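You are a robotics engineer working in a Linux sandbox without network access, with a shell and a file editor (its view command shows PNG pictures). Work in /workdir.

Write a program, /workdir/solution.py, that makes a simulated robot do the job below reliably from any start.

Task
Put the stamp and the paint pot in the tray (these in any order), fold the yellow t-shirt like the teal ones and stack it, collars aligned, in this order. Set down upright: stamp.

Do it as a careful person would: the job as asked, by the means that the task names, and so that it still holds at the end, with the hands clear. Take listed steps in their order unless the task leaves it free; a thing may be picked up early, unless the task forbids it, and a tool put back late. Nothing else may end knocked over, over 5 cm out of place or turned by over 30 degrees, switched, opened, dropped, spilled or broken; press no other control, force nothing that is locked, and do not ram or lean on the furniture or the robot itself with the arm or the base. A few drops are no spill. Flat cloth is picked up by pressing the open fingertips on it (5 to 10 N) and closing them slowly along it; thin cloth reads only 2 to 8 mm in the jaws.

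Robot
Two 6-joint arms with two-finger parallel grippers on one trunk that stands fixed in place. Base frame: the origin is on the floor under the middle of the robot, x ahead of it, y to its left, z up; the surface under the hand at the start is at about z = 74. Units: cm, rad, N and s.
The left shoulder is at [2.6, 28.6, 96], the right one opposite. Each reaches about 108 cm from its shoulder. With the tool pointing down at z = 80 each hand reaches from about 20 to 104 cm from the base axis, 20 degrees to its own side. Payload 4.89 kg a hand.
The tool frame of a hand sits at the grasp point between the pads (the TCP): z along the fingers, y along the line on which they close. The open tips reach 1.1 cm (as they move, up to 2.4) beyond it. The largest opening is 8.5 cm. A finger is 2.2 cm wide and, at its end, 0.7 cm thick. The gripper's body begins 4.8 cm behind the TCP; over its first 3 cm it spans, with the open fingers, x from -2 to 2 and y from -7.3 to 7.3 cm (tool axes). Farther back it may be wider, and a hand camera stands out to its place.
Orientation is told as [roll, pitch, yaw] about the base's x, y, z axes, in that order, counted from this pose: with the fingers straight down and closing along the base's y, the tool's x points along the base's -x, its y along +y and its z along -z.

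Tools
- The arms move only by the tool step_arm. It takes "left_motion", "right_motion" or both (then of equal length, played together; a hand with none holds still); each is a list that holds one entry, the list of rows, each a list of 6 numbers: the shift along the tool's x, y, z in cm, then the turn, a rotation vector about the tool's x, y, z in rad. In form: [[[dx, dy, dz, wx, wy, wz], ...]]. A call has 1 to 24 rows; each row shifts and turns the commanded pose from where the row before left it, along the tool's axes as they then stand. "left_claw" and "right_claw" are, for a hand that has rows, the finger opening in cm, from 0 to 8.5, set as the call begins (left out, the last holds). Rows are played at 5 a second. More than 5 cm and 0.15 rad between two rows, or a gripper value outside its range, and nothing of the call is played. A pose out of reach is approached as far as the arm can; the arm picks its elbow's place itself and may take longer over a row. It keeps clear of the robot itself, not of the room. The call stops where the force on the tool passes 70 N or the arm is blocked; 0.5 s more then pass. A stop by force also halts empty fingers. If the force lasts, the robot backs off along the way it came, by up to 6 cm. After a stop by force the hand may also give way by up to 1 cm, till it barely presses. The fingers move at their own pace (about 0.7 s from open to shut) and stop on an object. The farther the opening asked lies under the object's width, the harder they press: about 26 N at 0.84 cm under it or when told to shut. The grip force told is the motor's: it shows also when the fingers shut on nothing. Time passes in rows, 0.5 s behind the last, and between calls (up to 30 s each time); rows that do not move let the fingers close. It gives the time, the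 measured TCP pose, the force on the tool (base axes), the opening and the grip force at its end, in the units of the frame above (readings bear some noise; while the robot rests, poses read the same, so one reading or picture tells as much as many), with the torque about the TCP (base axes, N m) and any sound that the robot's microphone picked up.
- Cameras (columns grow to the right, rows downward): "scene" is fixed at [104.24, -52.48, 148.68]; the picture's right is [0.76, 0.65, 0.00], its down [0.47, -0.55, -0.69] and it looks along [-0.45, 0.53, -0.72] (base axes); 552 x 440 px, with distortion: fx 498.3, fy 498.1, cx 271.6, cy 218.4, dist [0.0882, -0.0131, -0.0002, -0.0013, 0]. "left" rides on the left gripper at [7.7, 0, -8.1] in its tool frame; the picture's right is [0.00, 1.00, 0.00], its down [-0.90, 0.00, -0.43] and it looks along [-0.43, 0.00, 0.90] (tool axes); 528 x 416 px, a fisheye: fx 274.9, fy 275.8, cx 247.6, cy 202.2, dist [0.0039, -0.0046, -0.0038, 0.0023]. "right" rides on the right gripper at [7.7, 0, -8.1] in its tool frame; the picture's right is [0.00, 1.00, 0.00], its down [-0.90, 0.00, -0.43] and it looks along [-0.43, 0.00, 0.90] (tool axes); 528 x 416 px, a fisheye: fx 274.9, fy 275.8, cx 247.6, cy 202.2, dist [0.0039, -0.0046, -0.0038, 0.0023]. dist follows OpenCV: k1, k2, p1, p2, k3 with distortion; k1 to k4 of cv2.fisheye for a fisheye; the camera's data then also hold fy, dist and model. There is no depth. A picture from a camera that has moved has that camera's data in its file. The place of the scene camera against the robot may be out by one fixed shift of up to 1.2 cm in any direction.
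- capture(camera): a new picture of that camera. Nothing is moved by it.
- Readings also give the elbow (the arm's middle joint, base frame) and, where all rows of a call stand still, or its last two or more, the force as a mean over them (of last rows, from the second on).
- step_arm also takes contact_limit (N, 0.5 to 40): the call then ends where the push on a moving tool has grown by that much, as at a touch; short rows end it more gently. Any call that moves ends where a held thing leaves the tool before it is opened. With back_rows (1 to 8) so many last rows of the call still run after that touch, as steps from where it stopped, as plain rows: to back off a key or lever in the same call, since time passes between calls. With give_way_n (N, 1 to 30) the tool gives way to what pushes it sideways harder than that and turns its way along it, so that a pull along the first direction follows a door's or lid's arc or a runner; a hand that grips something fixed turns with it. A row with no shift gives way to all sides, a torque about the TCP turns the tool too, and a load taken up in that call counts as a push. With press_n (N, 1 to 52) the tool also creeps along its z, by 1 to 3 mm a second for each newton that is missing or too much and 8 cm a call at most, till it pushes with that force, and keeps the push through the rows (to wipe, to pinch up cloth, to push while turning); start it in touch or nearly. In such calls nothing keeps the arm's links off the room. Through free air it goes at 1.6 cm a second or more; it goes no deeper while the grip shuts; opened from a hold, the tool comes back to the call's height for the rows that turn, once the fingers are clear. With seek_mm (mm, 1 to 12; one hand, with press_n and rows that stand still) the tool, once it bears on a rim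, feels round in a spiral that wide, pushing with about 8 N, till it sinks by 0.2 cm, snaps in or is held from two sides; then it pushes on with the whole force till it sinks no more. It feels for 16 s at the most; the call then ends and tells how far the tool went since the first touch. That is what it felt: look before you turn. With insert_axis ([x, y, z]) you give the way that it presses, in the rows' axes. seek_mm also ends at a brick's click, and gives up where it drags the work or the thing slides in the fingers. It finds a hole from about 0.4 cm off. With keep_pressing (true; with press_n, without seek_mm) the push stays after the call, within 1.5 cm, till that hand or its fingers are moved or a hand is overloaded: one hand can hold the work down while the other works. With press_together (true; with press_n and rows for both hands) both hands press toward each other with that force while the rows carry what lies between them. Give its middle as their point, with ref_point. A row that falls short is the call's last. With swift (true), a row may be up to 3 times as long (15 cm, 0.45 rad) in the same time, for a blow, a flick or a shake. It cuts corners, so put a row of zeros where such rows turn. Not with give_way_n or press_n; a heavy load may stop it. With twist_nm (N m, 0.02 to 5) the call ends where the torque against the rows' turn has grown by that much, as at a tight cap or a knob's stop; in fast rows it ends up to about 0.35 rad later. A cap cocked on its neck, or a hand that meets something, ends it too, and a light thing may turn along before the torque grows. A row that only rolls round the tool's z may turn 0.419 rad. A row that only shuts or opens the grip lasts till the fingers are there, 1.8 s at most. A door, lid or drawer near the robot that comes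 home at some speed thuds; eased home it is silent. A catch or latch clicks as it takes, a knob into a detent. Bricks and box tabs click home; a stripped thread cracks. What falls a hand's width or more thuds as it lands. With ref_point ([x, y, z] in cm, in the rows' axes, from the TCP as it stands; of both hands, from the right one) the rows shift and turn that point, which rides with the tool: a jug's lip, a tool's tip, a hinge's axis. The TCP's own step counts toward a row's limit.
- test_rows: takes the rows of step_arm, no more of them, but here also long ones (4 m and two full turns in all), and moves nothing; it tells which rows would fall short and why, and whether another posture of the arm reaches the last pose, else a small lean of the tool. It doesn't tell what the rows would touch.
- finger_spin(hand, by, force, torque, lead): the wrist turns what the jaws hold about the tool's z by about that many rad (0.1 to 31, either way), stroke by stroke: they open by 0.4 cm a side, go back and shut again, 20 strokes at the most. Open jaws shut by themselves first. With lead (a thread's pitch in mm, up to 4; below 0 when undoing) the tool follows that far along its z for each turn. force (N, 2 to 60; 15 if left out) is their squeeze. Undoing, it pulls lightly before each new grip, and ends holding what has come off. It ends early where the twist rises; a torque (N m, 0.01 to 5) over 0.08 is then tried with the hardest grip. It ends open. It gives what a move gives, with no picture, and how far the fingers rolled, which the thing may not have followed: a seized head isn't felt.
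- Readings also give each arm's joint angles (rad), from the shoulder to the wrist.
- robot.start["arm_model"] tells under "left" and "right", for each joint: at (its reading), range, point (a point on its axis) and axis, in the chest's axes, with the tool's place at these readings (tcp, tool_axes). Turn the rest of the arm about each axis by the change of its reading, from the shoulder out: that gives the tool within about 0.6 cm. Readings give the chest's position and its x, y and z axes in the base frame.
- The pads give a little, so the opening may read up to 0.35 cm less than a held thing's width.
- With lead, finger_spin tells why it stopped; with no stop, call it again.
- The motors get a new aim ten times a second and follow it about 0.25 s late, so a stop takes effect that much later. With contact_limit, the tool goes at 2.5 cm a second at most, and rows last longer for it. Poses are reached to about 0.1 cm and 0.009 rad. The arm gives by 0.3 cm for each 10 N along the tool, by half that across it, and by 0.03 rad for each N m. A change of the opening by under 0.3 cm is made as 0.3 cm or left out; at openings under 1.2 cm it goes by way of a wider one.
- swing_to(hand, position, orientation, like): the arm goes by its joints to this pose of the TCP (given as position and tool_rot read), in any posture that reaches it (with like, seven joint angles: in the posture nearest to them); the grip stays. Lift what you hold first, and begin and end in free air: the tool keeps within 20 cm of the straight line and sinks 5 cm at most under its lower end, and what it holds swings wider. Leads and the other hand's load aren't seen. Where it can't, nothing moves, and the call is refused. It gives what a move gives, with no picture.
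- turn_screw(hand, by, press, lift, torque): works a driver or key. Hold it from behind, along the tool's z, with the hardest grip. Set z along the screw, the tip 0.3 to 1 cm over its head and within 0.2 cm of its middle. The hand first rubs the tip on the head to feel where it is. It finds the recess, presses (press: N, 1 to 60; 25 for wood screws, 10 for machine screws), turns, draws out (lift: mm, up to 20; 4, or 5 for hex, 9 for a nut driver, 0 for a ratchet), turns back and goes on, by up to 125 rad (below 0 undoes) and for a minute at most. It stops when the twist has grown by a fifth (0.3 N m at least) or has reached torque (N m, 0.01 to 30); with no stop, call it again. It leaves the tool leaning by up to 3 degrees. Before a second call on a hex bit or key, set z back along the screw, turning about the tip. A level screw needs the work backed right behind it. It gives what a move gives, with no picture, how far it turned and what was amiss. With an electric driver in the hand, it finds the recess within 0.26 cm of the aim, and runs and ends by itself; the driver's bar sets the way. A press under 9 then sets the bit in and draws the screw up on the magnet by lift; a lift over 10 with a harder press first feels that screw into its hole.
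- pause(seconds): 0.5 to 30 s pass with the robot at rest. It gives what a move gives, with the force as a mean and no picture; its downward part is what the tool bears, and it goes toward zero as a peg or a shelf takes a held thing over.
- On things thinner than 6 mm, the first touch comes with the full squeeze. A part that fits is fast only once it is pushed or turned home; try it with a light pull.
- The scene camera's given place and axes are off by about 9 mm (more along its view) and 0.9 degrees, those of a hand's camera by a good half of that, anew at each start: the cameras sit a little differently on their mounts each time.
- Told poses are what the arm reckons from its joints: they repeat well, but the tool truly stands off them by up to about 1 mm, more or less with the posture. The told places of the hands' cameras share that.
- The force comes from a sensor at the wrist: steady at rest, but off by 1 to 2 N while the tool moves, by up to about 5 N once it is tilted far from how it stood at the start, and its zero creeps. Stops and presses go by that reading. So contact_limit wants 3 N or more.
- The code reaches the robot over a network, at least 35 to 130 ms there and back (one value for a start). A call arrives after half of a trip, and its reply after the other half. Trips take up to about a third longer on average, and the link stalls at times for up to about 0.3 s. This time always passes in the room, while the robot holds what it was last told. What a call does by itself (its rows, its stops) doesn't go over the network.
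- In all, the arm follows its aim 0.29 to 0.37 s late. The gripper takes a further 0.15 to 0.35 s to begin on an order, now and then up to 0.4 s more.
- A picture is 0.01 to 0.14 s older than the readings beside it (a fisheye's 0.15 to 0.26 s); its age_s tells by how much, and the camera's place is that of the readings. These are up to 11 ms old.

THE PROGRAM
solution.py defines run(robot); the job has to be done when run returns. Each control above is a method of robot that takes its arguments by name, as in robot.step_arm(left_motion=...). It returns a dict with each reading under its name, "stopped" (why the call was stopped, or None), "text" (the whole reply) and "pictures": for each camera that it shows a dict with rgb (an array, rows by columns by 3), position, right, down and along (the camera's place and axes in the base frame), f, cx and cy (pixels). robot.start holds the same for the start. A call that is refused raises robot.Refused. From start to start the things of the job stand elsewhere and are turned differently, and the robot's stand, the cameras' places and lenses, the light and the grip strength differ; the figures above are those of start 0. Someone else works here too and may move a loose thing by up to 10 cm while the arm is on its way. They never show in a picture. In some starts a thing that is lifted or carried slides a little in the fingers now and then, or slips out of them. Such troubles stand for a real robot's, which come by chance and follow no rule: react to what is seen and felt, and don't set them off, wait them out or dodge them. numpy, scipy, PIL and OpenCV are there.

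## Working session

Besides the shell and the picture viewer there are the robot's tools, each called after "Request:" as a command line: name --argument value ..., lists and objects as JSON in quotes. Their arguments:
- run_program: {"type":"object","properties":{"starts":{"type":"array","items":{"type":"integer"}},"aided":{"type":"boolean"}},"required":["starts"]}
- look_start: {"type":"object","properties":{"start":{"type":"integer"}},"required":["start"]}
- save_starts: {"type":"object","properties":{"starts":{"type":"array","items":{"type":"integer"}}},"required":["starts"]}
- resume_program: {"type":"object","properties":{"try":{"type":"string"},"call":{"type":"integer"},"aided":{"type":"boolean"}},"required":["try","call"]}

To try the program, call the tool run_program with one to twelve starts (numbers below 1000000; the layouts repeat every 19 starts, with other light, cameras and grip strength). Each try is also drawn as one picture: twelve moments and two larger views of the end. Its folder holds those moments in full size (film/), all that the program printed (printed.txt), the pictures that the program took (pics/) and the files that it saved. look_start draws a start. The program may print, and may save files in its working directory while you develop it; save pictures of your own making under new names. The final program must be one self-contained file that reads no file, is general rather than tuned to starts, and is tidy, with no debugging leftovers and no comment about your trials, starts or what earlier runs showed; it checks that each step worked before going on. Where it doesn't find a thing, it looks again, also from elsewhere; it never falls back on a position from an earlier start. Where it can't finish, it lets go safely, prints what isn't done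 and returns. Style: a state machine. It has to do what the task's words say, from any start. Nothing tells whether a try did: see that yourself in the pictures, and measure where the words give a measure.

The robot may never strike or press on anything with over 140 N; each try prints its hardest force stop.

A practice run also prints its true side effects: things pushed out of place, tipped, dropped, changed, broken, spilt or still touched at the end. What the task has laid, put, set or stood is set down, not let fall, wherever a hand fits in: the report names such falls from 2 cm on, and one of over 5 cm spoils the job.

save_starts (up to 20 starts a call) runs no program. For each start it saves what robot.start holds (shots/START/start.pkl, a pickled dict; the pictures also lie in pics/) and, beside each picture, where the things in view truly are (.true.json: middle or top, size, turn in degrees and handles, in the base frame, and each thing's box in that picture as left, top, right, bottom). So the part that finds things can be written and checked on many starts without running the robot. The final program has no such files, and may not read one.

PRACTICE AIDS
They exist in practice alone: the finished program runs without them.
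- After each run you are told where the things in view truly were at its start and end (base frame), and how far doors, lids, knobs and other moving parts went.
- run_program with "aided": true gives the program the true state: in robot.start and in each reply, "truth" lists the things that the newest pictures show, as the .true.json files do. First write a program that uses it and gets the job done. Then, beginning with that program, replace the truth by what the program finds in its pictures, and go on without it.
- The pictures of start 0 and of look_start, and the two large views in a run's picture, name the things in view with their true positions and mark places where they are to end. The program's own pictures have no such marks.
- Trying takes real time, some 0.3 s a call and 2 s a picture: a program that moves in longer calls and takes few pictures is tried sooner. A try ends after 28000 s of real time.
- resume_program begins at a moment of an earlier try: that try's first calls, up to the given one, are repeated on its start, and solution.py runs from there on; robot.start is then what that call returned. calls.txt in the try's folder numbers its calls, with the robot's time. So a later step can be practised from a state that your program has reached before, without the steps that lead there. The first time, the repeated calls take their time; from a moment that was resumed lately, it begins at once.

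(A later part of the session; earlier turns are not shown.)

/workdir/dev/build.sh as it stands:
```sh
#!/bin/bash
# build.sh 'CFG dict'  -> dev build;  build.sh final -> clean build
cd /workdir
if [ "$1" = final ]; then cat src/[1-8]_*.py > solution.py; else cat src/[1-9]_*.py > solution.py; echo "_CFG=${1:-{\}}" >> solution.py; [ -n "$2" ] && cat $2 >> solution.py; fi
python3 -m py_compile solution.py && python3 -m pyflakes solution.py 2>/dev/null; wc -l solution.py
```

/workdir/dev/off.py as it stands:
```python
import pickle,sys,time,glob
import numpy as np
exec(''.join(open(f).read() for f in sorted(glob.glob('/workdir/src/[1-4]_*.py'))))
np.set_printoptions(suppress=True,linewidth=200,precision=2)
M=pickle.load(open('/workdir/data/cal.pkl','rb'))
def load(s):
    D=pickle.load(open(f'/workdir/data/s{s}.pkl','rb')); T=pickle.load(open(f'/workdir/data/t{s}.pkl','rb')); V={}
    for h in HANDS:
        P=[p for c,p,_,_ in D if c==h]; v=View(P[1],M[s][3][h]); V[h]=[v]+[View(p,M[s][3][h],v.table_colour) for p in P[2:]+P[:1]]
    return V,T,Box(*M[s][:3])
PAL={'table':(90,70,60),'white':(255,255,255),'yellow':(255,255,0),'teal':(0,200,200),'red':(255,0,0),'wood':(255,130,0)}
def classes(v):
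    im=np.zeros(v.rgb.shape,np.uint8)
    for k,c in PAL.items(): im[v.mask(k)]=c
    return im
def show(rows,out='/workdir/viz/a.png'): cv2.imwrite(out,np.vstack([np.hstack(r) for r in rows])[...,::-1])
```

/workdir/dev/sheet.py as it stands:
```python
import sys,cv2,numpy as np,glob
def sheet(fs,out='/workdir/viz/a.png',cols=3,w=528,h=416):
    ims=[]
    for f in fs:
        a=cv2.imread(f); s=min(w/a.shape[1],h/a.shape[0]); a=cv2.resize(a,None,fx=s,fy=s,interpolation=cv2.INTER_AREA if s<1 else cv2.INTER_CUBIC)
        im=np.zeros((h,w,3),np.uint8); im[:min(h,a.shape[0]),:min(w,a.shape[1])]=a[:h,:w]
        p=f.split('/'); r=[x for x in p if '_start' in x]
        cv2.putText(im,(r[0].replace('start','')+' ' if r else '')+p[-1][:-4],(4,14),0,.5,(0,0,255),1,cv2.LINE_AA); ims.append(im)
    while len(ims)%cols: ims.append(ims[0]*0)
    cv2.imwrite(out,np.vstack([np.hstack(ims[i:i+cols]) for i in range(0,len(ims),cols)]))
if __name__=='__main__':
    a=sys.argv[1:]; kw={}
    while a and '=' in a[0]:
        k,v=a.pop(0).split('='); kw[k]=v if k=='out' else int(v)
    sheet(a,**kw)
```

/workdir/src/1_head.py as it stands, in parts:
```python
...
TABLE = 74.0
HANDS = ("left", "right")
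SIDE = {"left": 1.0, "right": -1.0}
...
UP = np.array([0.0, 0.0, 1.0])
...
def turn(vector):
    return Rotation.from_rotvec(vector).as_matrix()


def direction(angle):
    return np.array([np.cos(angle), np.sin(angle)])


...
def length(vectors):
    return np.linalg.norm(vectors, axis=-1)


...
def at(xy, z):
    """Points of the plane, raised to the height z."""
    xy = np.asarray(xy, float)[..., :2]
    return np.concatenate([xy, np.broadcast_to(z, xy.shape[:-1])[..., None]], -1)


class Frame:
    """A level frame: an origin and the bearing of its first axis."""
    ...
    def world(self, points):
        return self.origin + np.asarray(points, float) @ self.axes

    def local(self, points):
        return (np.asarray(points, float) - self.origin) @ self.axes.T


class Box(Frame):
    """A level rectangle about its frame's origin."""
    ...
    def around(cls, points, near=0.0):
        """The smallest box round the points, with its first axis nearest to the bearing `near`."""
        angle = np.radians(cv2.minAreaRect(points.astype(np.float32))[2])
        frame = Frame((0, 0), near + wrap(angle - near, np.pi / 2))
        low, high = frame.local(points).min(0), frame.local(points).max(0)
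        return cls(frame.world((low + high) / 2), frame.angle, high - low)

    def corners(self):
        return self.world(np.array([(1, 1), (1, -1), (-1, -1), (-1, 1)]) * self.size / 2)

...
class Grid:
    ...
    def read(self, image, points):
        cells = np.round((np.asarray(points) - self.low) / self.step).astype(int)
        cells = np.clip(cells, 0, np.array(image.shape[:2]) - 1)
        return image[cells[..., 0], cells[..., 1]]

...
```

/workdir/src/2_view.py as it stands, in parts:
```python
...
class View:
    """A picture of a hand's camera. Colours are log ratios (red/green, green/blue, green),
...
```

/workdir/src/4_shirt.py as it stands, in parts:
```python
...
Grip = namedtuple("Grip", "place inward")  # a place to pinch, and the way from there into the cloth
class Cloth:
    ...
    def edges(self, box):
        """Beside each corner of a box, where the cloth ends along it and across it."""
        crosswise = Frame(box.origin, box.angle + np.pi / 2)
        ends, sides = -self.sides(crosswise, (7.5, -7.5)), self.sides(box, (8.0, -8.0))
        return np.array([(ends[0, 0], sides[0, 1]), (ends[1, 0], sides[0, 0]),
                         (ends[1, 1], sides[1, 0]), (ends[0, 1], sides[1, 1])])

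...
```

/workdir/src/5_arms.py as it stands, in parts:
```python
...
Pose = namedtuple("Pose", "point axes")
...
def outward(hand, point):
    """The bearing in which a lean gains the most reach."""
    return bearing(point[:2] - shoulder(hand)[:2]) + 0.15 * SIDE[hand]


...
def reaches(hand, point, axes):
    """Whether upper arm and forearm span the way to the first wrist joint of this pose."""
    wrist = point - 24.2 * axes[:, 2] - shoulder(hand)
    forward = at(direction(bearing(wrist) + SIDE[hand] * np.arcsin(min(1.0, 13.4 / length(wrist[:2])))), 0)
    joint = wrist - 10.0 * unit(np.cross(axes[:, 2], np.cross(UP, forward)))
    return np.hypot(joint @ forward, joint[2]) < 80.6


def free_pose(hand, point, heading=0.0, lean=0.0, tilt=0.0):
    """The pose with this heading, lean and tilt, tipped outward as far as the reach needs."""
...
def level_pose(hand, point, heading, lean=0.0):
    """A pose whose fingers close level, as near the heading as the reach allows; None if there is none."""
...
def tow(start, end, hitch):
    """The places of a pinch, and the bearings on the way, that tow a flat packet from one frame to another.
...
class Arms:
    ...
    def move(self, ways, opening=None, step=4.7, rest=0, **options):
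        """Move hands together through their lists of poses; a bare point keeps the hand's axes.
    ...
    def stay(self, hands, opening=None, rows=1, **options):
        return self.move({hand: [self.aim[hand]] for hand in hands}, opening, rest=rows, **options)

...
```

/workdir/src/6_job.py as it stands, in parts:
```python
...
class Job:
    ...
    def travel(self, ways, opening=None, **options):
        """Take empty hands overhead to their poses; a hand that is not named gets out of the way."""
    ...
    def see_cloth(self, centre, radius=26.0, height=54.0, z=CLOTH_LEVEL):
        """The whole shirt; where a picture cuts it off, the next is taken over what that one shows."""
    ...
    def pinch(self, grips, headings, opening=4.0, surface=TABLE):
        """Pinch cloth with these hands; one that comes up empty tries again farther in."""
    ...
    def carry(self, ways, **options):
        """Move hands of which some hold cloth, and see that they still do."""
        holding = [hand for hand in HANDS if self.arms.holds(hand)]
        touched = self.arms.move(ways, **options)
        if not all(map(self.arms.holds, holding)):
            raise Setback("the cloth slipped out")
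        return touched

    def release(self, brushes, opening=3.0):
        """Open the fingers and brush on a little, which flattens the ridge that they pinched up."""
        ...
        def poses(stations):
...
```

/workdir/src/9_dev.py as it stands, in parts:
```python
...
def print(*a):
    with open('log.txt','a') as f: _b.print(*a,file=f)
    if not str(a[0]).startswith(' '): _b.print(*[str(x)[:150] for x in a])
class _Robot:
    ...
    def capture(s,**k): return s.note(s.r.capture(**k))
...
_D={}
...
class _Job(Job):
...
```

View /workdir/viz/a.png

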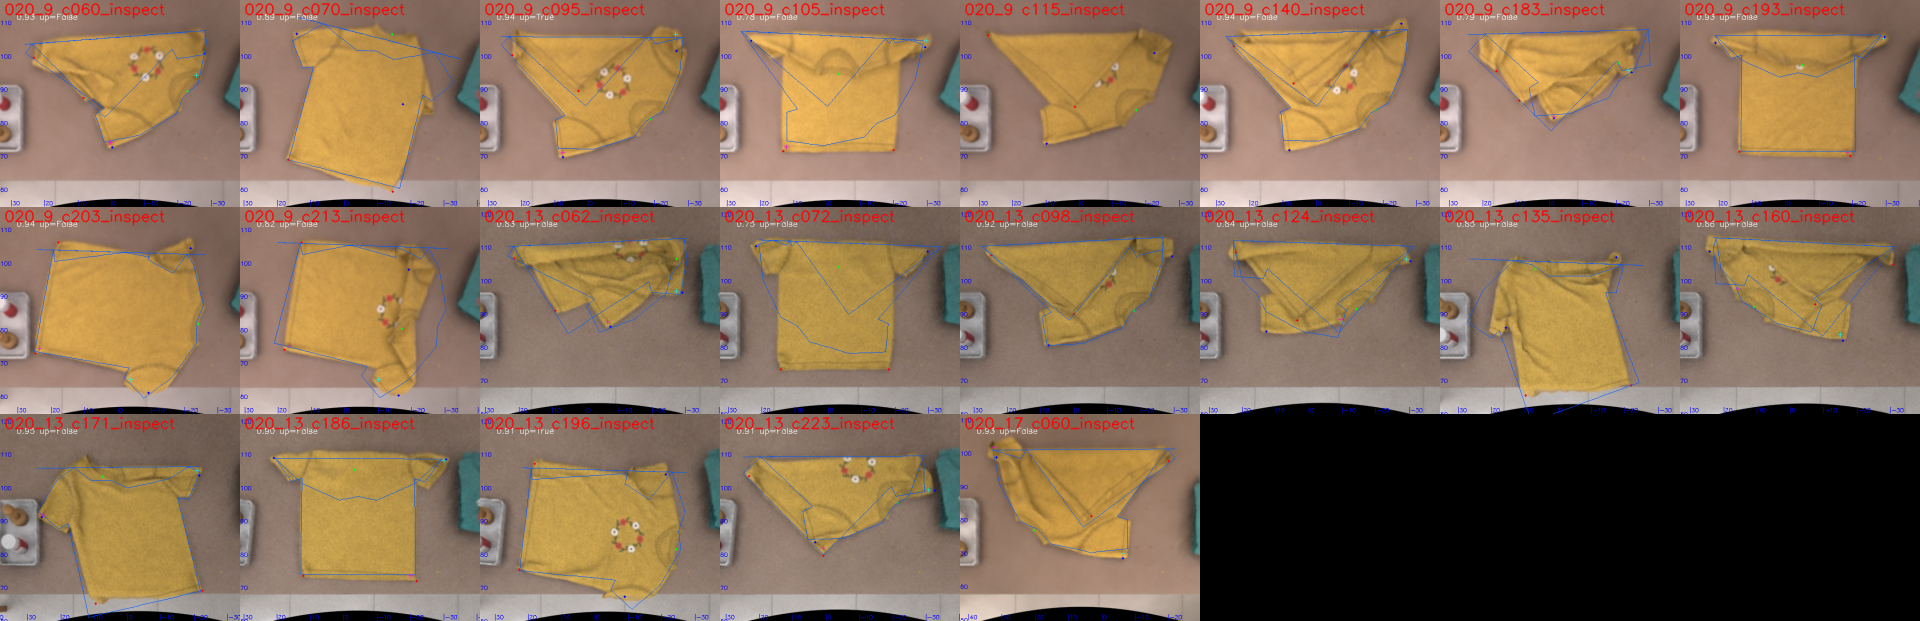

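```bash
cd /workdir && sed -n 136,152p runs/014_start17/calls.txt | cut -c1-160; cat runs/014_start17/log.txt | cut -c1-220 | sed -n 1,30p; python3 -c "
exec(open('/workdir/dev/off.py').read()); print(M[17])"
```

```text
   shirt {'centre': [81.2, 5.4, 74.8], 'own_corners': [[103.2, 11.9, 77.2], [102.1, 2.0, 76.6], [69.7, 4.3, 75.2], [70.5, 6.2, 74.7]], 'neck': [61.4, 4.8, 74.2], 'lies_open': 0.52, 'top_z': 78.0}
5.434018500000002
-0.29889999999999795 [-10.753909  10.156109]
{'left': np.float64(2.6313155000000004), 'right': np.float64(2.8792310000000034)}
  [196.0 +3.3s real 2.2] l [62.12, 19.14, 99.96] F[0.3, 0.2, 0.6] gap 8.5 gf 0.0 r [63.81, -8.87, 100.07] F[-0.1, 0.3, 0.7] gap 8.5 gf 0.1 
  [198.1 +2.1s real 3.6] l [63.02, 13.19, 77.0] F[0.1, -0.1, 1.2] gap 4.52 gf 0.0 r [64.3, -3.49, 77.01] F[-0.2, -0.3, 0.8] gap 4.52 gf 0.1 
  [199.3 +1.2s real 6.9] l [63.01, 13.22, 76.61] F[-0.5, 0.3, 5.0] gap 4.52 gf 0.7 r [64.37, -3.49, 76.52] F[-0.6, -0.5, 5.2] gap 4.56 gf 0.7 
  [201.8 +2.5s real 15.6] l [63.08, 13.21, 76.83] F[1.7, -0.7, 6.8] gap 0.31 gf 35.7 r [64.36, -3.47, 76.81] F[1.2, 0.4, 6.4] gap 0.43 gf 22.2 
  [207.2 +5.4s real 29.3] l [80.65, 14.8, 86.14] F[0.0, -0.4, 0.5] gap 0.31 gf 36.3 r [81.44, -2.41, 86.06] F[-0.1, 0.0, 0.7] gap 0.35 gf 36.4 
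  [208.5 +1.3s real 8.5] l [84.41, 15.04, 78.04] F[0.0, 0.0, 3.3] gap 0.31 gf 35.7 r [85.21, -2.23, 78.04] F[0.1, 0.4, 2.8] gap 0.35 gf 35.1 
  [209.9 +1.4s real 9.2] l [84.43, 15.06, 77.86] F[0.4, -0.2, 0.6] gap 3.0 gf 0.0 r [85.23, -2.26, 77.86] F[0.2, -0.1, 1.4] gap 2.96 gf 0.1 
  [212.1 +2.2s real 9.7] l [87.56, 15.18, 85.6] F[0.1, -0.2, 0.5] gap 3.0 gf 0.1 r [88.41, -2.1, 85.5] F[0.5, -0.4, 0.7] gap 2.96 gf 0.1 
  [215.2 +3.1s real 3.0] l [66.11, 38.07, 104.69] F[-0.1, -0.8, 1.3] gap 8.5 gf 0.1 r [66.07, 4.0, 111.64] F[0.0, -0.5, 0.7] gap 8.5 gf 0.0 
   shirt {'centre': [76.3, 5.6, 75.3], 'own_corners': [[85.7, 10.9, 75.7], [83.2, 3.3, 75.4], [79.6, 6.6, 75.1], [78.2, 12.7, 75.3]], 'neck': [88.7, 6.7, 74.2], 'lies_open': 0.29, 'top_z': 77.6}
35.691520000000004 -10.847774000000001 10.756582000000002 {'name': 'yellow t-shirt', 'centre': [76.3, 5.6, 75.3], 'corners': [[86.9, 16.7, 74.2], [65.3, 15.9, 75.9], [66.0, -6.3, 75.9], [87.9, -4.1, 75.0]], 'top_z': 77.6
  [218.2 +3.0s real 2.4] l [52.04, -4.9, 99.79] F[-0.3, -0.8, 1.5] gap 8.5 gf 0.0 r [77.35, -3.75, 99.57] F[-0.6, 0.1, 0.2] gap 8.5 gf 0.0 
  [220.1 +1.9s real 3.8] r [77.26, -3.76, 76.92] F[0.1, -0.2, 2.3] gap 5.03 gf 0.7 
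  [221.3 +1.2s real 8.0] r [77.27, -3.73, 76.83] F[0.0, -0.2, 5.5] gap 5.03 gf 0.8 
  [223.4 +2.1s real 16.7] r [77.3, -3.71, 77.18] F[-0.1, 1.9, 7.9] gap 0.51 gf 35.9 
  [226.7 +3.3s real 18.5] r [79.93, -28.09, 85.79] F[0.3, 0.4, -0.1] gap 0.47 gf 35.8 
  [229.4 +2.7s real 20.0] r [78.56, -47.08, 81.44] F[0.9, 1.9, 1.3] gap 0.51 gf 35.6 
  [230.9 +1.5s real 9.7] r [78.56, -47.11, 81.37] F[0.2, 0.2, 0.3] gap 3.51 gf 0.1 
  [235.1 +4.2s real 13.2] l [71.95, -7.86, 91.65] F[0.8, -0.8, 1.0] gap 8.5 gf 0.0 r [69.9, -35.77, 107.82] F[0.1, -0.3, 0.6] gap 3.51 gf 0.0 
  [236.6 +1.5s real 1.1] r [69.92, -35.81, 107.79] F[0.1, -0.4, 0.3] gap 8.5 gf 0.0 
   shirt {'centre': [79.1, -37.0, 79.3], 'own_corners': [[89.2, -32.5, 79.7], [85.1, -40.8, 79.8], [82.5, -36.3, 78.8], [82.2, -29.5, 79.4]], 'neck': [90.9, -38.8, 78.3], 'lies_open': 0.29, 'top_z': 81.7}
{'name': 'yellow t-shirt', 'centre': [79.1, -37.0, 79.3], 'corners': [[70.2, -25.0, 78.6], [67.5, -46.2, 79.0], [88.9, -48.9, 78.8], [90.6, -27.3, 76.7]], 'top_z': 81.7, 'own_corners': [[89.2, -32.5, 79.7], [85.1, -40.8,
(array([93.1 ,  5.15]), np.float64(3.555176148606617e-05), array([ 69.87, 129.64]), {'left': array([-0.35,  0.17,  1.19, -0.01, -0.  ,  0.  ]), 'right': array([-0.27,  0.17, -0.15, -0.01,  0.  ,  0.  ])})
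```

```bash
cd /workdir && cat > dev/x17.py <<'E'
def setup(robot):
    r=_Robot(robot); job=_Job(r); _D['job']=job; _D['t0']=_time.time(); _D['state']='stack'; r.n=200
    M=_pk.load(open('/workdir/data/cal.pkl','rb'))[17]
    job.table=Box(*M[:3]); job.mounts=M[3]; job.edge=job.table.corners()[2:,0].mean(); job.middle=6.0
    job.pile=Box((79.9,-36.6),np.radians(-5),(23.1,20.9)); job.tray=Box((76,42),0,(19.5,11.3))
    for h in HANDS:
        D=_pk.load(open('/workdir/data/s17.pkl','rb')); P=[p for c,p,_,_ in D if c==h]; job.table_colours[h]=View(P[1],M[3][h]).table_colour
    return job,job.arms
def snap(job,cam='scene'): job.robot.capture(camera=cam)
def finish(job):
    cloth=job.see_cloth(job.pile.origin,19,46,TABLE+5.5); signs=np.array([(1,1),(1,-1),(-1,-1),(-1,1)])
    print('lack',(job.pile.size/2-signs*cloth.edges(job.pile)).round(1).tolist())
    print('true',[(t['name'][:11],t['centre'],t.get('yaw'),t.get('corners'),t.get('top_z')) for t in job.robot.truth if 'shirt' in t['name']])
E
cat dev/x17.py > /tmp/e1.py; cat >> /tmp/e1.py <<'E'
def run(robot):
    job,arms=setup(robot); pile=job.pile
    cloth=job.see_cloth((76,6),17,44,TABLE+1.8); packet=Box.around(cloth.points); print('packet',packet.origin,packet.size,np.degrees(packet.angle))
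    sides=dict(zip(HANDS[::-1],cloth.sides(packet,[0])[0]))
    loc={h:np.array([0,sides[h]-1.2*SIDE[h]]) for h in HANDS}
    job.pinch({h:Grip(packet.world(loc[h]),-SIDE[h]*packet.axes[1]) for h in HANDS},dict.fromkeys(HANDS,packet.angle),5.0)
    P=lambda f,z:{h:[free_pose(h,at(f.world(loc[h]+(0,0.3*SIDE[h])),TABLE+z),f.angle)] for h in HANDS}
    job.carry(P(packet,14),step=2.5); snap(job)
    job.carry(P(pile,14),step=3); snap(job)
    job.carry(P(pile,7.6),step=2); snap(job)
    job.release({h:1.5*SIDE[h]*pile.axes[1] for h in HANDS},3.5)
    finish(job); snap(job)
E
dev/build.sh "{}" /tmp/e1.py
```

```text
1455 solution.py
```

Request:
resume_program --try "014_start17" --call 143 --aided true

```text
refused: call: 1 to 122 in that try
```

```bash
cd /workdir && tail -22 runs/014_start17/calls.txt | cut -c1-140; head -3 runs/014_start17/calls.txt
```

```text
101 207.2 s step_arm
102 208.5 s step_arm
103 209.9 s step_arm
104 210.0 s capture
105 210.1 s capture
106 212.1 s step_arm
107 215.2 s step_arm
108 215.3 s capture
109 218.2 s step_arm
110 220.1 s step_arm
111 221.3 s step_arm
112 223.4 s step_arm
113 223.4 s capture
114 226.7 s step_arm
115 226.8 s capture
116 229.4 s step_arm
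117 229.5 s capture
118 230.9 s step_arm
119 235.1 s step_arm
120 236.6 s step_arm
121 236.6 s capture
122 236.8 s capture
1 2.9 s step_arm
2 4.5 s step_arm
3 7.4 s step_arm
```

Request:
resume_program --try "014_start17" --call 108 --aided true

```text
start 17: the program ran to its end; ended at 240 s after 16 calls; force stops 0; side effects: none; picture: runs/021_start17/film.png
truly, at the start (base frame, cm): stamp middle [74.1, 12.0, 77.1], turned 46.0 degrees; tray top [76.0, 42.0, 74.4], turned -90.0 degrees; paint pot middle [85.6, 12.4, 76.7], turned 37.0 degrees; yellow t-shirt middle [80.4, -4.4, 77.0], its own corners (two of the hem, then the upper outer ends) [[72.8, -2.0, 74.2], [79.2, -7.2, 74.5], [78.8, -12.9, 74.1], [75.4, 4.8, 74.1]], the middle of its top edge [90.2, -7.4, 74.9], 18% lying open; tray middle [76.0, 42.0, 75.1], turned -90.0 degrees; folded teal t-shirt middle [79.5, -36.1, 77.1], turned -94.0 degrees; folded teal t-shirt middle [80.4, -37.3, 75.0], turned -97.0 degrees
truly, at the end (base frame, cm): stamp middle [71.7, 42.0, 77.5], turned 46.0 degrees; tray top [76.0, 42.0, 74.4], turned -90.0 degrees; paint pot middle [80.3, 42.1, 77.1], turned 42.0 degrees; yellow t-shirt middle [79.9, -37.3, 79.7], its own corners (two of the hem, then the upper outer ends) [[89.5, -32.4, 78.8], [85.2, -41.1, 79.6], [83.1, -36.6, 80.2], [83.5, -30.6, 80.3]], the middle of its top edge [89.9, -38.4, 78.3], 25% lying open; folded teal t-shirt middle [79.5, -36.1, 77.1], turned -94.0 degrees; folded teal t-shirt middle [80.4, -37.3, 75.0], turned -97.0 degrees; tray middle [76.0, 42.0, 75.1], turned -90.0 degrees
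packet [76.9  5.7] [24.5 22.4] 4.398701190948484
lack [[0.5, -0.1], [1.2, -1.8], [1.8, -1.1], [2.7, -0.6]]
true [('yellow t-sh', [79.9, -37.3, 79.7], None, [[72.5, -25.1, 79.8], [69.1, -47.3, 79.4], [87.0, -49.7, 78.0], [90.9, -27.2, 79.8]], 83.1), ('folded teal
```

```bash
cd /workdir; cut -c1-200 runs/021_start17/log.txt | grep "#"; python3 - <<'E'
import cv2,glob,numpy as np
d='/workdir/runs/021_start17/'
def sc(f):
    a=cv2.imread(f); return a
ims=[cv2.imread(f) for f in sorted(glob.glob(d+'pics/*scene.png'))]
cs=[cv2.resize(cv2.imread(f),(552,440)) for f in sorted(glob.glob(d+'c*.png'))]
print(len(ims),len(cs))
al=ims+cs
cv2.imwrite('/workdir/viz/a.png',np.vstack([np.hstack(al[:3]),np.hstack(al[3:6])]))
E
```

```text
  #201 [219 +3.5 r2] l [ 77.8   6.1 109.9] F[ 0.3 -0.2  0.6] g8.5 r [ 56.1 -28.  106.1] F[-0.2  0.1  0.5] g8.5 
  #203 [222 +3.3 r5] l [76.3 15.4 77.1] F[ 0.1 -0.5  5. ] g5.07 r [77.8 -4.2 77. ] F[0.3 0.4 2.8] g5.03 
  #204 [223 +1.3 r8] l [76.3 15.4 77. ] F[ 0.9 -0.5  6.8] g5.07 r [77.9 -4.2 76.8] F[-0.6 -0.1  5.8] g5.03 press_n 
  #205 [225 +2.0 r17] l [76.3 15.3 77.3] F[ 0.7 -4.6  6.5] g0.39 r [77.9 -4.  77.1] F[0.1 4.3 8. ] g0.39 press_n 
  #206 [227 +1.7 r11] l [76.2 15.5 87.6] F[ 0.2 -6.9 -0.1] g0.39 r [77.6 -4.3 87.6] F[-0.1  6.5 -0.1] g0.39 
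  #208 [231 +3.7 r26] l [ 80.6 -26.7  87.4] F[-0.7 -5.9  1.2] g0.35 r [ 78.8 -46.6  88. ] F[0.8 4.6 0.3] g0.39 
  #210 [232 +1.5 r12] l [ 80.6 -26.8  81.5] F[-1.2 -6.5  7.1] g0.35 r [ 78.8 -46.6  81.8] F[1.1 5.6 4.8] g0.39 
  #212 [235 +2.5 r19] l [ 80.5 -27.   81.6] F[ 0.2 -0.7  1.8] g3.47 r [ 78.8 -46.5  81.8] F[ 0.  -0.6  1.7] g3.47 
  #213 [236 +1.3 r8] l [ 79.2 -23.9  85.2] F[-0.4 -0.8  1. ] g3.47 r [ 78.7 -48.3  86.2] F[-0.2 -0.1  0.2] g3.47 
  #214 [240 +3.5 r3] l [ 56.1  20.  105.8] F[ 0.2 -0.4  0.2] g3.47 r [ 83.9 -36.4 111.4] F[-0.3 -0.2  0.7] g8.5 
4 2
```

View /workdir/viz/a.png

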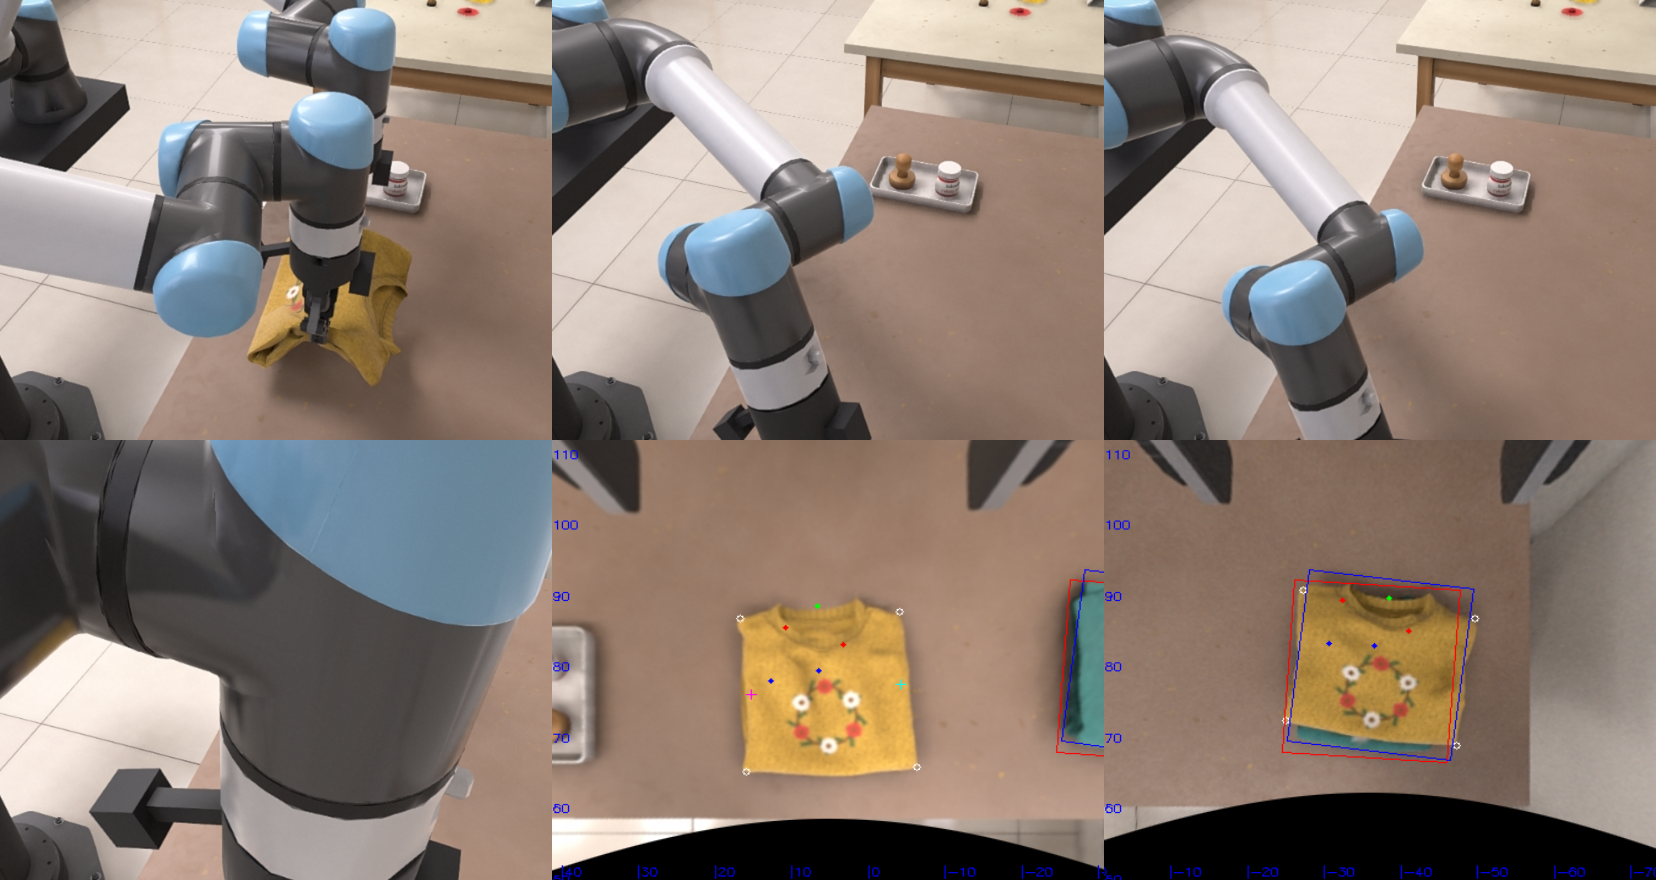

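```bash
cd /workdir && cat dev/x17.py > /tmp/e1.py; cat >> /tmp/e1.py <<'E'
def run(robot):
    job,arms=setup(robot); pile=job.pile
    cloth=job.see_cloth((76,6),17,44,TABLE+1.8); packet=Box.around(cloth.points); print('packet',packet.origin,packet.size,np.degrees(packet.angle))
    hitch=np.array([0,cloth.sides(packet,[0])[0,0]+1.2])
    job.pinch({"right": Grip(packet.world(hitch), packet.axes[1])}, {"right": packet.angle}, 5.0)
    places, headings = tow(packet, Frame(pile.world((0, -0.8)), pile.angle), hitch)
    to_go = np.cumsum(np.r_[0, length(np.diff(places[::-1], axis=0))])[::-1]
    CL=((0,8),(3,8.5),(7,10.5),(12,11.5),(19,12),(24,12),(31,7),(38,4.5))
    way=[]
    for st in np.linspace(to_go[0], 0, int(to_go[0] / 3) + 2)[1:]:
        i=np.abs(to_go-st).argmin(); way.append(free_pose('right',at(places[i],TABLE+np.interp(st,*zip(*CL))),headings[i],0,np.interp(st,(24,36),(0.3,0.1))))
    job.carry({'right':way},step=4)
    p=arms.aim['right'].point; u=at(pile.axes[0],0)
    job.carry({'right':[p+2.5*u-0.3*UP,p-2.5*u-0.5*UP,p+1.5*u-0.5*UP,p-0.5*UP]},step=2)
    job.release({"right": -2 * pile.axes[1]}, 3.5)
    finish(job)
E
sed -i "s/    print('true',.*/    for t in job.robot.truth:\n        if 'shirt' in t['name']: print(t['name'][:6],t['centre'],t.get('yaw') or t.get('corners'),t.get('top_z'),t.get('lies_open'))/" dev/x17.py /tmp/e1.py
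dev/build.sh "{}" /tmp/e1.py
```

```text
1460 solution.py
```

Request:
resume_program --try "014_start17" --call 108 --aided true

```text
start 17: the program ran to its end; ended at 237 s after 11 calls; force stops 0; side effects: none; picture: runs/022_start17/film.png
truly, at the start (base frame, cm): stamp middle [74.1, 12.0, 77.1], turned 46.0 degrees; tray top [76.0, 42.0, 74.4], turned -90.0 degrees; paint pot middle [85.6, 12.4, 76.7], turned 37.0 degrees; yellow t-shirt middle [80.4, -4.4, 77.0], its own corners (two of the hem, then the upper outer ends) [[72.8, -2.0, 74.2], [79.2, -7.2, 74.5], [78.8, -12.9, 74.1], [75.4, 4.8, 74.1]], the middle of its top edge [90.2, -7.4, 74.9], 18% lying open; tray middle [76.0, 42.0, 75.1], turned -90.0 degrees; folded teal t-shirt middle [79.5, -36.1, 77.1], turned -94.0 degrees; folded teal t-shirt middle [80.4, -37.3, 75.0], turned -97.0 degrees
truly, at the end (base frame, cm): stamp middle [71.7, 42.0, 77.5], turned 46.0 degrees; tray top [76.0, 42.0, 74.4], turned -90.0 degrees; paint pot middle [80.3, 42.1, 77.1], turned 42.0 degrees; yellow t-shirt middle [80.0, -37.9, 79.3], its own corners (two of the hem, then the upper outer ends) [[90.7, -34.8, 79.6], [86.0, -42.4, 79.5], [83.8, -37.7, 78.9], [83.9, -30.9, 79.1]], the middle of its top edge [91.8, -41.2, 77.7], 29% lying open; folded teal t-shirt middle [79.0, -40.0, 77.1], turned -98.0 degrees; folded teal t-shirt middle [80.4, -37.7, 75.0], turned -97.0 degrees; tray middle [76.0, 42.0, 75.1], turned -90.0 degrees
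packet [76.9  5.8] [24.5 22.4] 4.92710733413696
lack [[-1.8, 2.4], [-0.7, -3.2], [0.5, -0.8], [2.2, -0.7]]
yellow [80.0, -37.9, 79.3] [[72.8, -24.8, 78.1], [67.6, -45.9, 78.9], [87.8, -51.6, 78.7], [92.9, -30.6, 80.8]] 81.9 0.29
folded [79.0, -40.0, 77.1] -98.0 None None
folded [80.4, -37.7, 75.0] -97.0 None None
```

```bash
cd /workdir && cat dev/x17.py > /tmp/e1.py; cat >> /tmp/e1.py <<'E'
def run(robot):
    job,arms=setup(robot); pile=job.pile
    cloth=job.see_cloth((76,6),17,44,TABLE+1.8); packet=Box.around(cloth.points); print('packet',packet.origin,packet.size,np.degrees(packet.angle))
    sides=dict(zip(HANDS[::-1],cloth.sides(packet,[-1])[0]))
    loc={h:np.array([-1,sides[h]-1.2*SIDE[h]]) for h in HANDS}
    job.pinch({h:Grip(packet.world(loc[h]),-SIDE[h]*packet.axes[1]) for h in HANDS},dict.fromkeys(HANDS,packet.angle),5.0)
    P=lambda f,*zs:{h:[free_pose(h,at(f.world(loc[h]+(x,-0.3*SIDE[h])),TABLE+z),f.angle) for x,z in zs] for h in HANDS}
    job.carry(P(packet,(0,14)),step=3)
    job.carry(P(pile,(0,14),(0,10),(2.5,8.3),(-2.5,7.8),(1.5,7.6),(0,7.6)),step=3)
    job.release({h:1.5*SIDE[h]*pile.axes[1] for h in HANDS},3.5)
    finish(job)
E
dev/build.sh "{}" /tmp/e1.py
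```

```text
1455 solution.py
```

Request:
resume_program --try "014_start17" --call 108 --aided true

```text
start 17: the program ran to its end; ended at 243 s after 11 calls; force stops 0; side effects: none; picture: runs/023_start17/film.png
truly, at the start (base frame, cm): stamp middle [74.1, 12.0, 77.1], turned 46.0 degrees; tray top [76.0, 42.0, 74.4], turned -90.0 degrees; paint pot middle [85.6, 12.4, 76.7], turned 37.0 degrees; yellow t-shirt middle [80.4, -4.4, 77.0], its own corners (two of the hem, then the upper outer ends) [[72.8, -2.0, 74.2], [79.2, -7.2, 74.5], [78.8, -12.9, 74.1], [75.4, 4.8, 74.1]], the middle of its top edge [90.2, -7.4, 74.9], 18% lying open; tray middle [76.0, 42.0, 75.1], turned -90.0 degrees; folded teal t-shirt middle [79.5, -36.1, 77.1], turned -94.0 degrees; folded teal t-shirt middle [80.4, -37.3, 75.0], turned -97.0 degrees
truly, at the end (base frame, cm): stamp middle [71.7, 42.0, 77.5], turned 46.0 degrees; tray top [76.0, 42.0, 74.4], turned -90.0 degrees; paint pot middle [80.3, 42.1, 77.1], turned 42.0 degrees; yellow t-shirt middle [79.6, -37.1, 79.5], its own corners (two of the hem, then the upper outer ends) [[89.2, -32.1, 78.5], [85.2, -40.7, 79.7], [82.7, -36.6, 79.6], [83.3, -30.7, 79.8]], the middle of its top edge [90.5, -38.2, 78.3], 27% lying open; folded teal t-shirt middle [79.5, -36.1, 77.1], turned -94.0 degrees; folded teal t-shirt middle [80.4, -37.3, 75.0], turned -97.0 degrees; tray middle [76.0, 42.0, 75.1], turned -90.0 degrees
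packet [76.9  5.8] [24.5 22.5] 4.57389545440674
lack [[1.1, -0.2], [0.4, -1.2], [0.3, -0.9], [2.0, -1.0]]
yellow [79.6, -37.1, 79.5] [[72.2, -24.6, 79.4], [67.3, -46.6, 79.4], [88.3, -49.1, 78.4], [90.6, -27.5, 79.6]] 82.5 0.27
folded [79.5, -36.1, 77.1] -94.0 None None
folded [80.4, -37.3, 75.0] -97.0 None None
```

```bash
cd /workdir; python3 dev/sheet.py cols=3 w=600 h=517 $(for r in 021 022 023; do ls runs/${r}_start17/c*.png | tail -1; done)
```

```text
(no output)
```

View /workdir/viz/a.png

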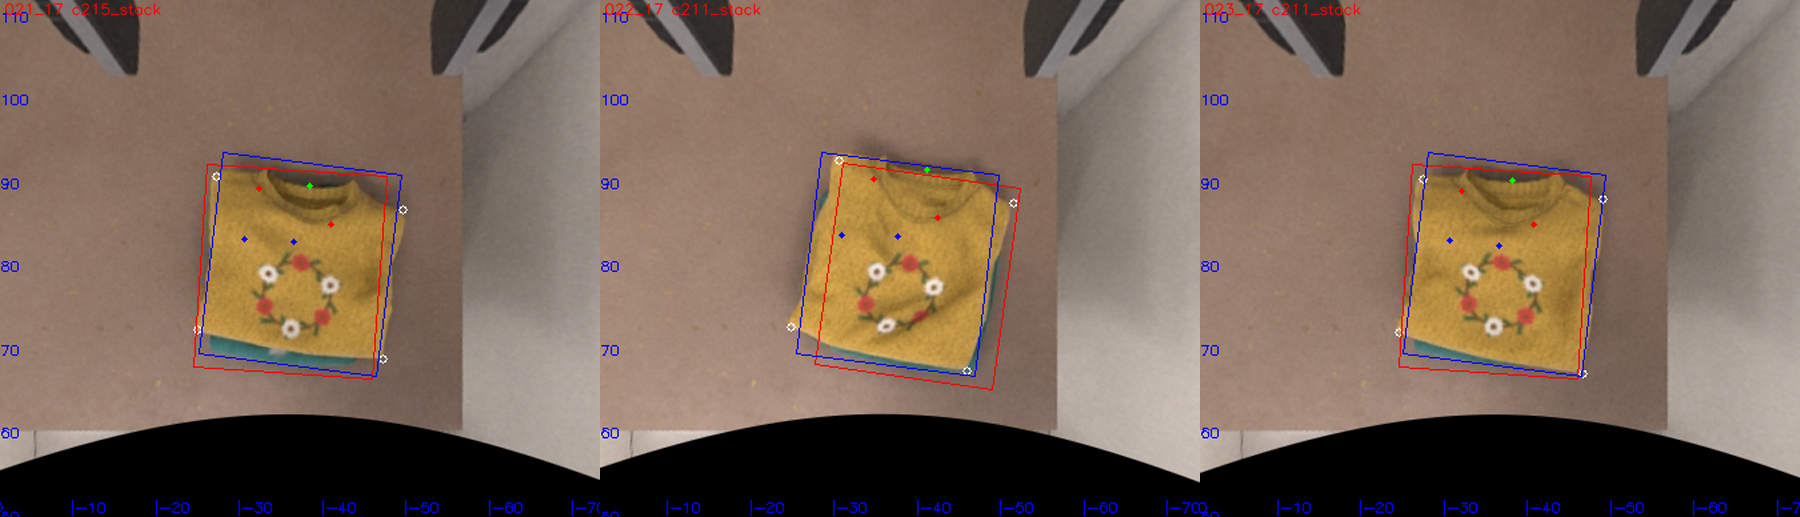

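```bash
cd /workdir && cat dev/x17.py > /tmp/e1.py; cat >> /tmp/e1.py <<'E'
def pinch_poses(job,poses,opening):
    arms=job.arms
    job.travel({h:[p] for h,p in poses.items()},opening); arms.stay(poses,rows=3,press_n=7); arms.stay(poses,0,press_n=7)
def tipped(hand,point,axes):
    pivot = at(direction(outward(hand, point) - np.pi / 2), 0)
    for tip in np.arange(0, 1.4, 0.03):
        if reaches(hand, point, turn(tip * pivot) @ axes): return Pose(point, turn(tip * pivot) @ axes)
def run(robot):
    job,arms=setup(robot); pile=job.pile; S=-6
    cloth=job.see_cloth((76,6),17,44,TABLE+1.8); packet=Box.around(cloth.points); print('packet',packet.origin,packet.size,np.degrees(packet.angle))
    sides=dict(zip(HANDS[::-1],cloth.sides(packet,[S])[0]))
    loc={h:np.array([S,sides[h]-1.4*SIDE[h]]) for h in HANDS}
    final={h:level_pose(h,at(pile.world(loc[h]),TABLE+7.6),pile.angle) for h in HANDS}
    back=turn((packet.angle-pile.angle)*UP)
    print('axes',[final[h].axes[:,2] for h in HANDS])
    pinch_poses(job,{h:Pose(at(packet.world(loc[h]),TABLE+2.9),back@final[h].axes) for h in HANDS},5.0)
    P=lambda f,*zs:{h:[tipped(h,at(f.world(loc[h]+(x,-0.2*SIDE[h])),TABLE+z),turn((f.angle-pile.angle)*UP)@final[h].axes) for x,z in zs] for h in HANDS}
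    job.carry(P(packet,(2,12),(6,21)),step=3); snap(job)
    job.carry(P(pile,(11,21),(9,17),(4,12),(-1.5,8.3),(0,7.6)),step=3)
    job.release({h:1.5*SIDE[h]*pile.axes[1] for h in HANDS},3.5)
    finish(job)
E
dev/build.sh "{}" /tmp/e1.py
```

```text
1465 solution.py
```

Request:
resume_program --try "014_start17" --call 108 --aided true

```text
start 17: the program ran to its end; ended at 242 s after 12 calls; force stops 0; side effects: none; picture: runs/024_start17/film.png
truly, at the start (base frame, cm): stamp middle [74.1, 12.0, 77.1], turned 46.0 degrees; tray top [76.0, 42.0, 74.4], turned -90.0 degrees; paint pot middle [85.6, 12.4, 76.7], turned 37.0 degrees; yellow t-shirt middle [80.4, -4.4, 77.0], its own corners (two of the hem, then the upper outer ends) [[72.8, -2.0, 74.2], [79.2, -7.2, 74.5], [78.8, -12.9, 74.1], [75.4, 4.8, 74.1]], the middle of its top edge [90.2, -7.4, 74.9], 18% lying open; tray middle [76.0, 42.0, 75.1], turned -90.0 degrees; folded teal t-shirt middle [79.5, -36.1, 77.1], turned -94.0 degrees; folded teal t-shirt middle [80.4, -37.3, 75.0], turned -97.0 degrees
truly, at the end (base frame, cm): stamp middle [71.7, 42.0, 77.5], turned 46.0 degrees; tray top [76.0, 42.0, 74.4], turned -90.0 degrees; paint pot middle [80.3, 42.1, 77.1], turned 42.0 degrees; yellow t-shirt middle [79.1, -36.5, 79.6], its own corners (two of the hem, then the upper outer ends) [[85.9, -24.3, 77.2], [86.1, -43.0, 78.8], [83.9, -38.3, 80.5], [84.9, -28.5, 80.8]], the middle of its top edge [89.6, -38.5, 78.3], 29% lying open; folded teal t-shirt middle [79.5, -36.1, 77.1], turned -94.0 degrees; folded teal t-shirt middle [80.4, -37.3, 75.0], turned -97.0 degrees; tray middle [76.0, 42.0, 75.1], turned -90.0 degrees
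packet [76.9  5.8] [24.6 22.4] 4.92710733413696
axes [array([ 0.4, -0. , -0.9]), array([ 0.,  0., -1.])]
lack [[1.3, -2.2], [1.0, -1.2], [-1.2, 0.1], [1.9, -1.6]]
yellow [79.1, -36.5, 79.6] [[71.7, -24.4, 78.4], [66.2, -45.3, 80.4], [86.3, -50.3, 77.1], [90.7, -25.6, 78.9]] 82.3 0.29
folded [79.5, -36.1, 77.1] -94.0 None None
folded [80.4, -37.3, 75.0] -97.0 None None
```

```bash
cd /workdir; grep "#" runs/024_start17/log.txt | cut -c1-200;  python3 dev/sheet.py cols=3 w=600 h=517 runs/024_start17/pics/*scene.png  runs/024_start17/c*.png
```

```text
  #201 [219 +3.5 r2] l [ 77.9   6.1 109.8] F[ 0.2 -0.2  0.5] g8.5 r [ 56.1 -28.  106. ] F[0.2 0.1 0.4] g8.5 
  #203 [222 +3.1 r5] l [70.1 14.9 77. ] F[-1.3 -0.9  4.6] g5.03 r [71.8 -4.4 77.1] F[0.  0.3 2. ] g5.03 
  #204 [223 +1.3 r7] l [70.1 14.9 77. ] F[-0.7 -0.7  5.7] g5.03 r [71.8 -4.4 76.9] F[ 0.3 -0.2  4.7] g5.03 press_n 
  #205 [226 +3.0 r27] l [70.1 14.6 77.3] F[ 1.5 -8.9  7. ] g0.35 r [71.9 -4.1 77.2] F[-0.1  7.4  7.5] g0.59 press_n 
  #206 [228 +2.1 r14] l [76.2 15.  94.5] F[ 0.1 -5.5  0.3] g0.35 r [77.7 -3.5 94.5] F[-0.1  4.7 -0.3] g0.55 
  #208 [234 +5.5 r37] l [ 74.8 -26.9  81.4] F[-5.5 -5.2 11.8] g0.35 r [ 73.2 -45.5  81.8] F[-0.5  4.7  2.2] g0.55 
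  #209 [237 +3.0 r25] l [ 74.8 -27.1  81.6] F[-0.1  0.1  1.8] g3.51 r [ 73.2 -45.4  81.9] F[ 0.  -0.2  0.5] g3.55 
  #210 [238 +1.2 r9] l [ 73.9 -25.   85.1] F[ 0.  -0.8  0.7] g3.55 r [ 73.1 -47.2  86.4] F[-0.1 -0.5  0.1] g3.55 
  #211 [242 +3.5 r3] l [ 56.3  19.9 106. ] F[ 0.3 -0.6  0.6] g3.55 r [ 84.3 -36.4 111.4] F[ 0.1 -0.3  0.9] g8.46 
```

View /workdir/viz/a.png

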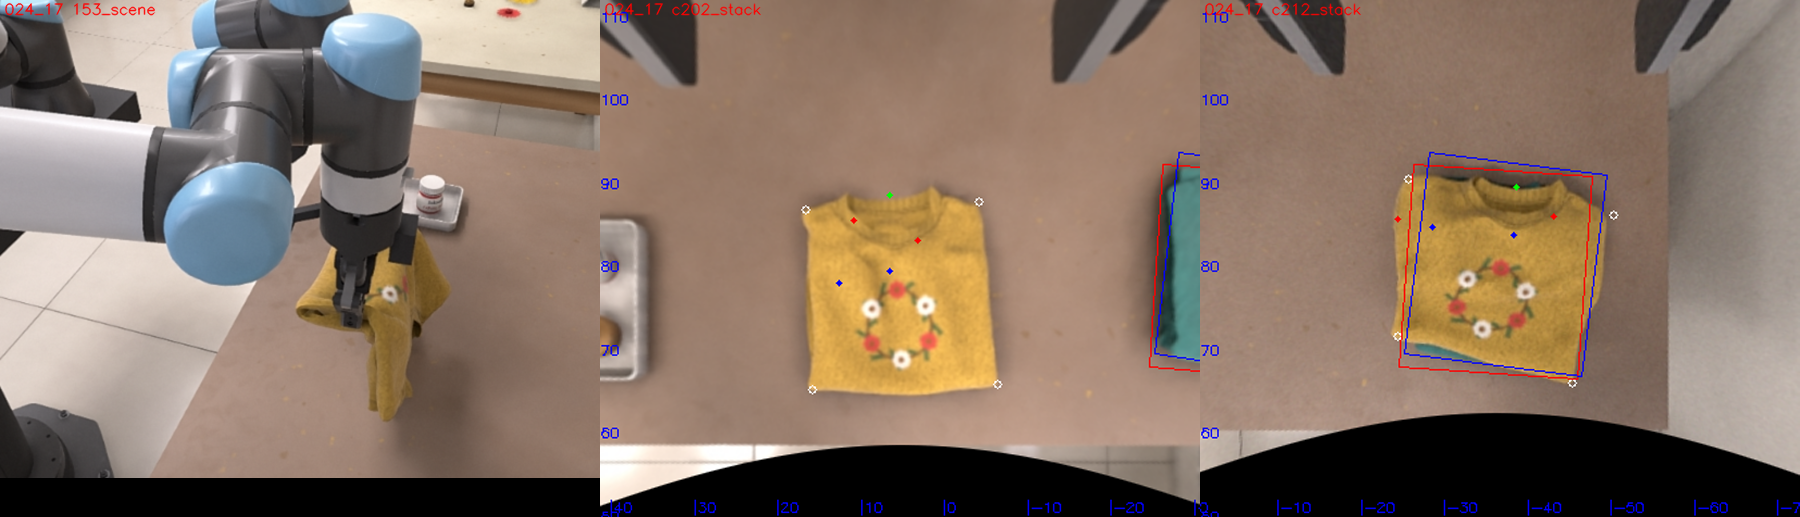

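```bash
cd /workdir && cat >> dev/x17.py <<'E'
def tipped(hand,point,axes):
    pivot = at(direction(outward(hand, point) - np.pi / 2), 0)
    for tip in np.arange(0, 1.4, 0.03):
        if reaches(hand, point, turn(tip * pivot) @ axes): return Pose(point, turn(tip * pivot) @ axes)
def hammock(robot,S,inset,opening,inward,lift,lay,slack=0.0):
    job,arms=setup(robot); pile=job.pile
    cloth=job.see_cloth((76,6),17,44,TABLE+1.8); packet=Box.around(cloth.points); print('packet',packet.origin,packet.size,np.degrees(packet.angle))
    sides=dict(zip(HANDS[::-1],cloth.sides(packet,[S])[0]))
    loc={h:np.array([S,sides[h]-inset*SIDE[h]]) for h in HANDS}
    final={h:level_pose(h,at(pile.world(loc[h]),TABLE+7.6),pile.angle) for h in HANDS}
    back=turn((packet.angle-pile.angle)*UP)
    poses={h:Pose(at(packet.world(loc[h]),TABLE+2.9),back@final[h].axes) for h in HANDS}
    job.travel({h:[p] for h,p in poses.items()},opening); arms.stay(poses,rows=3,press_n=7)
    arms.move({h:[arms.aim[h].point,arms.aim[h].point-at(inward*SIDE[h]*packet.axes[1],0)] for h in HANDS},0,step=inward/6,press_n=7)
    loc={h:packet.local(arms.aim[h].point[:2]) for h in HANDS}
    P=lambda f,*zs:{h:[tipped(h,at(f.world(loc[h]+(x,-slack*SIDE[h])),TABLE+z),turn((f.angle-pile.angle)*UP)@final[h].axes) for x,z in zs] for h in HANDS}
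    job.carry(P(packet,*lift),step=3); snap(job)
    job.carry(P(pile,*lay),step=3)
    job.release({h:1.5*SIDE[h]*pile.axes[1] for h in HANDS},3.5)
    finish(job)
E
cat dev/x17.py > /tmp/e1.py; cat >> /tmp/e1.py <<'E'
def run(robot): hammock(robot,0,0.8,5.0,1.2,[(0,13.5)],[(-2,13.5),(0,10.5),(4.5,8.3),(-1,7.8),(0,7.8)])
E
dev/build.sh "{}" /tmp/e1.py
```

```text
1465 solution.py
```

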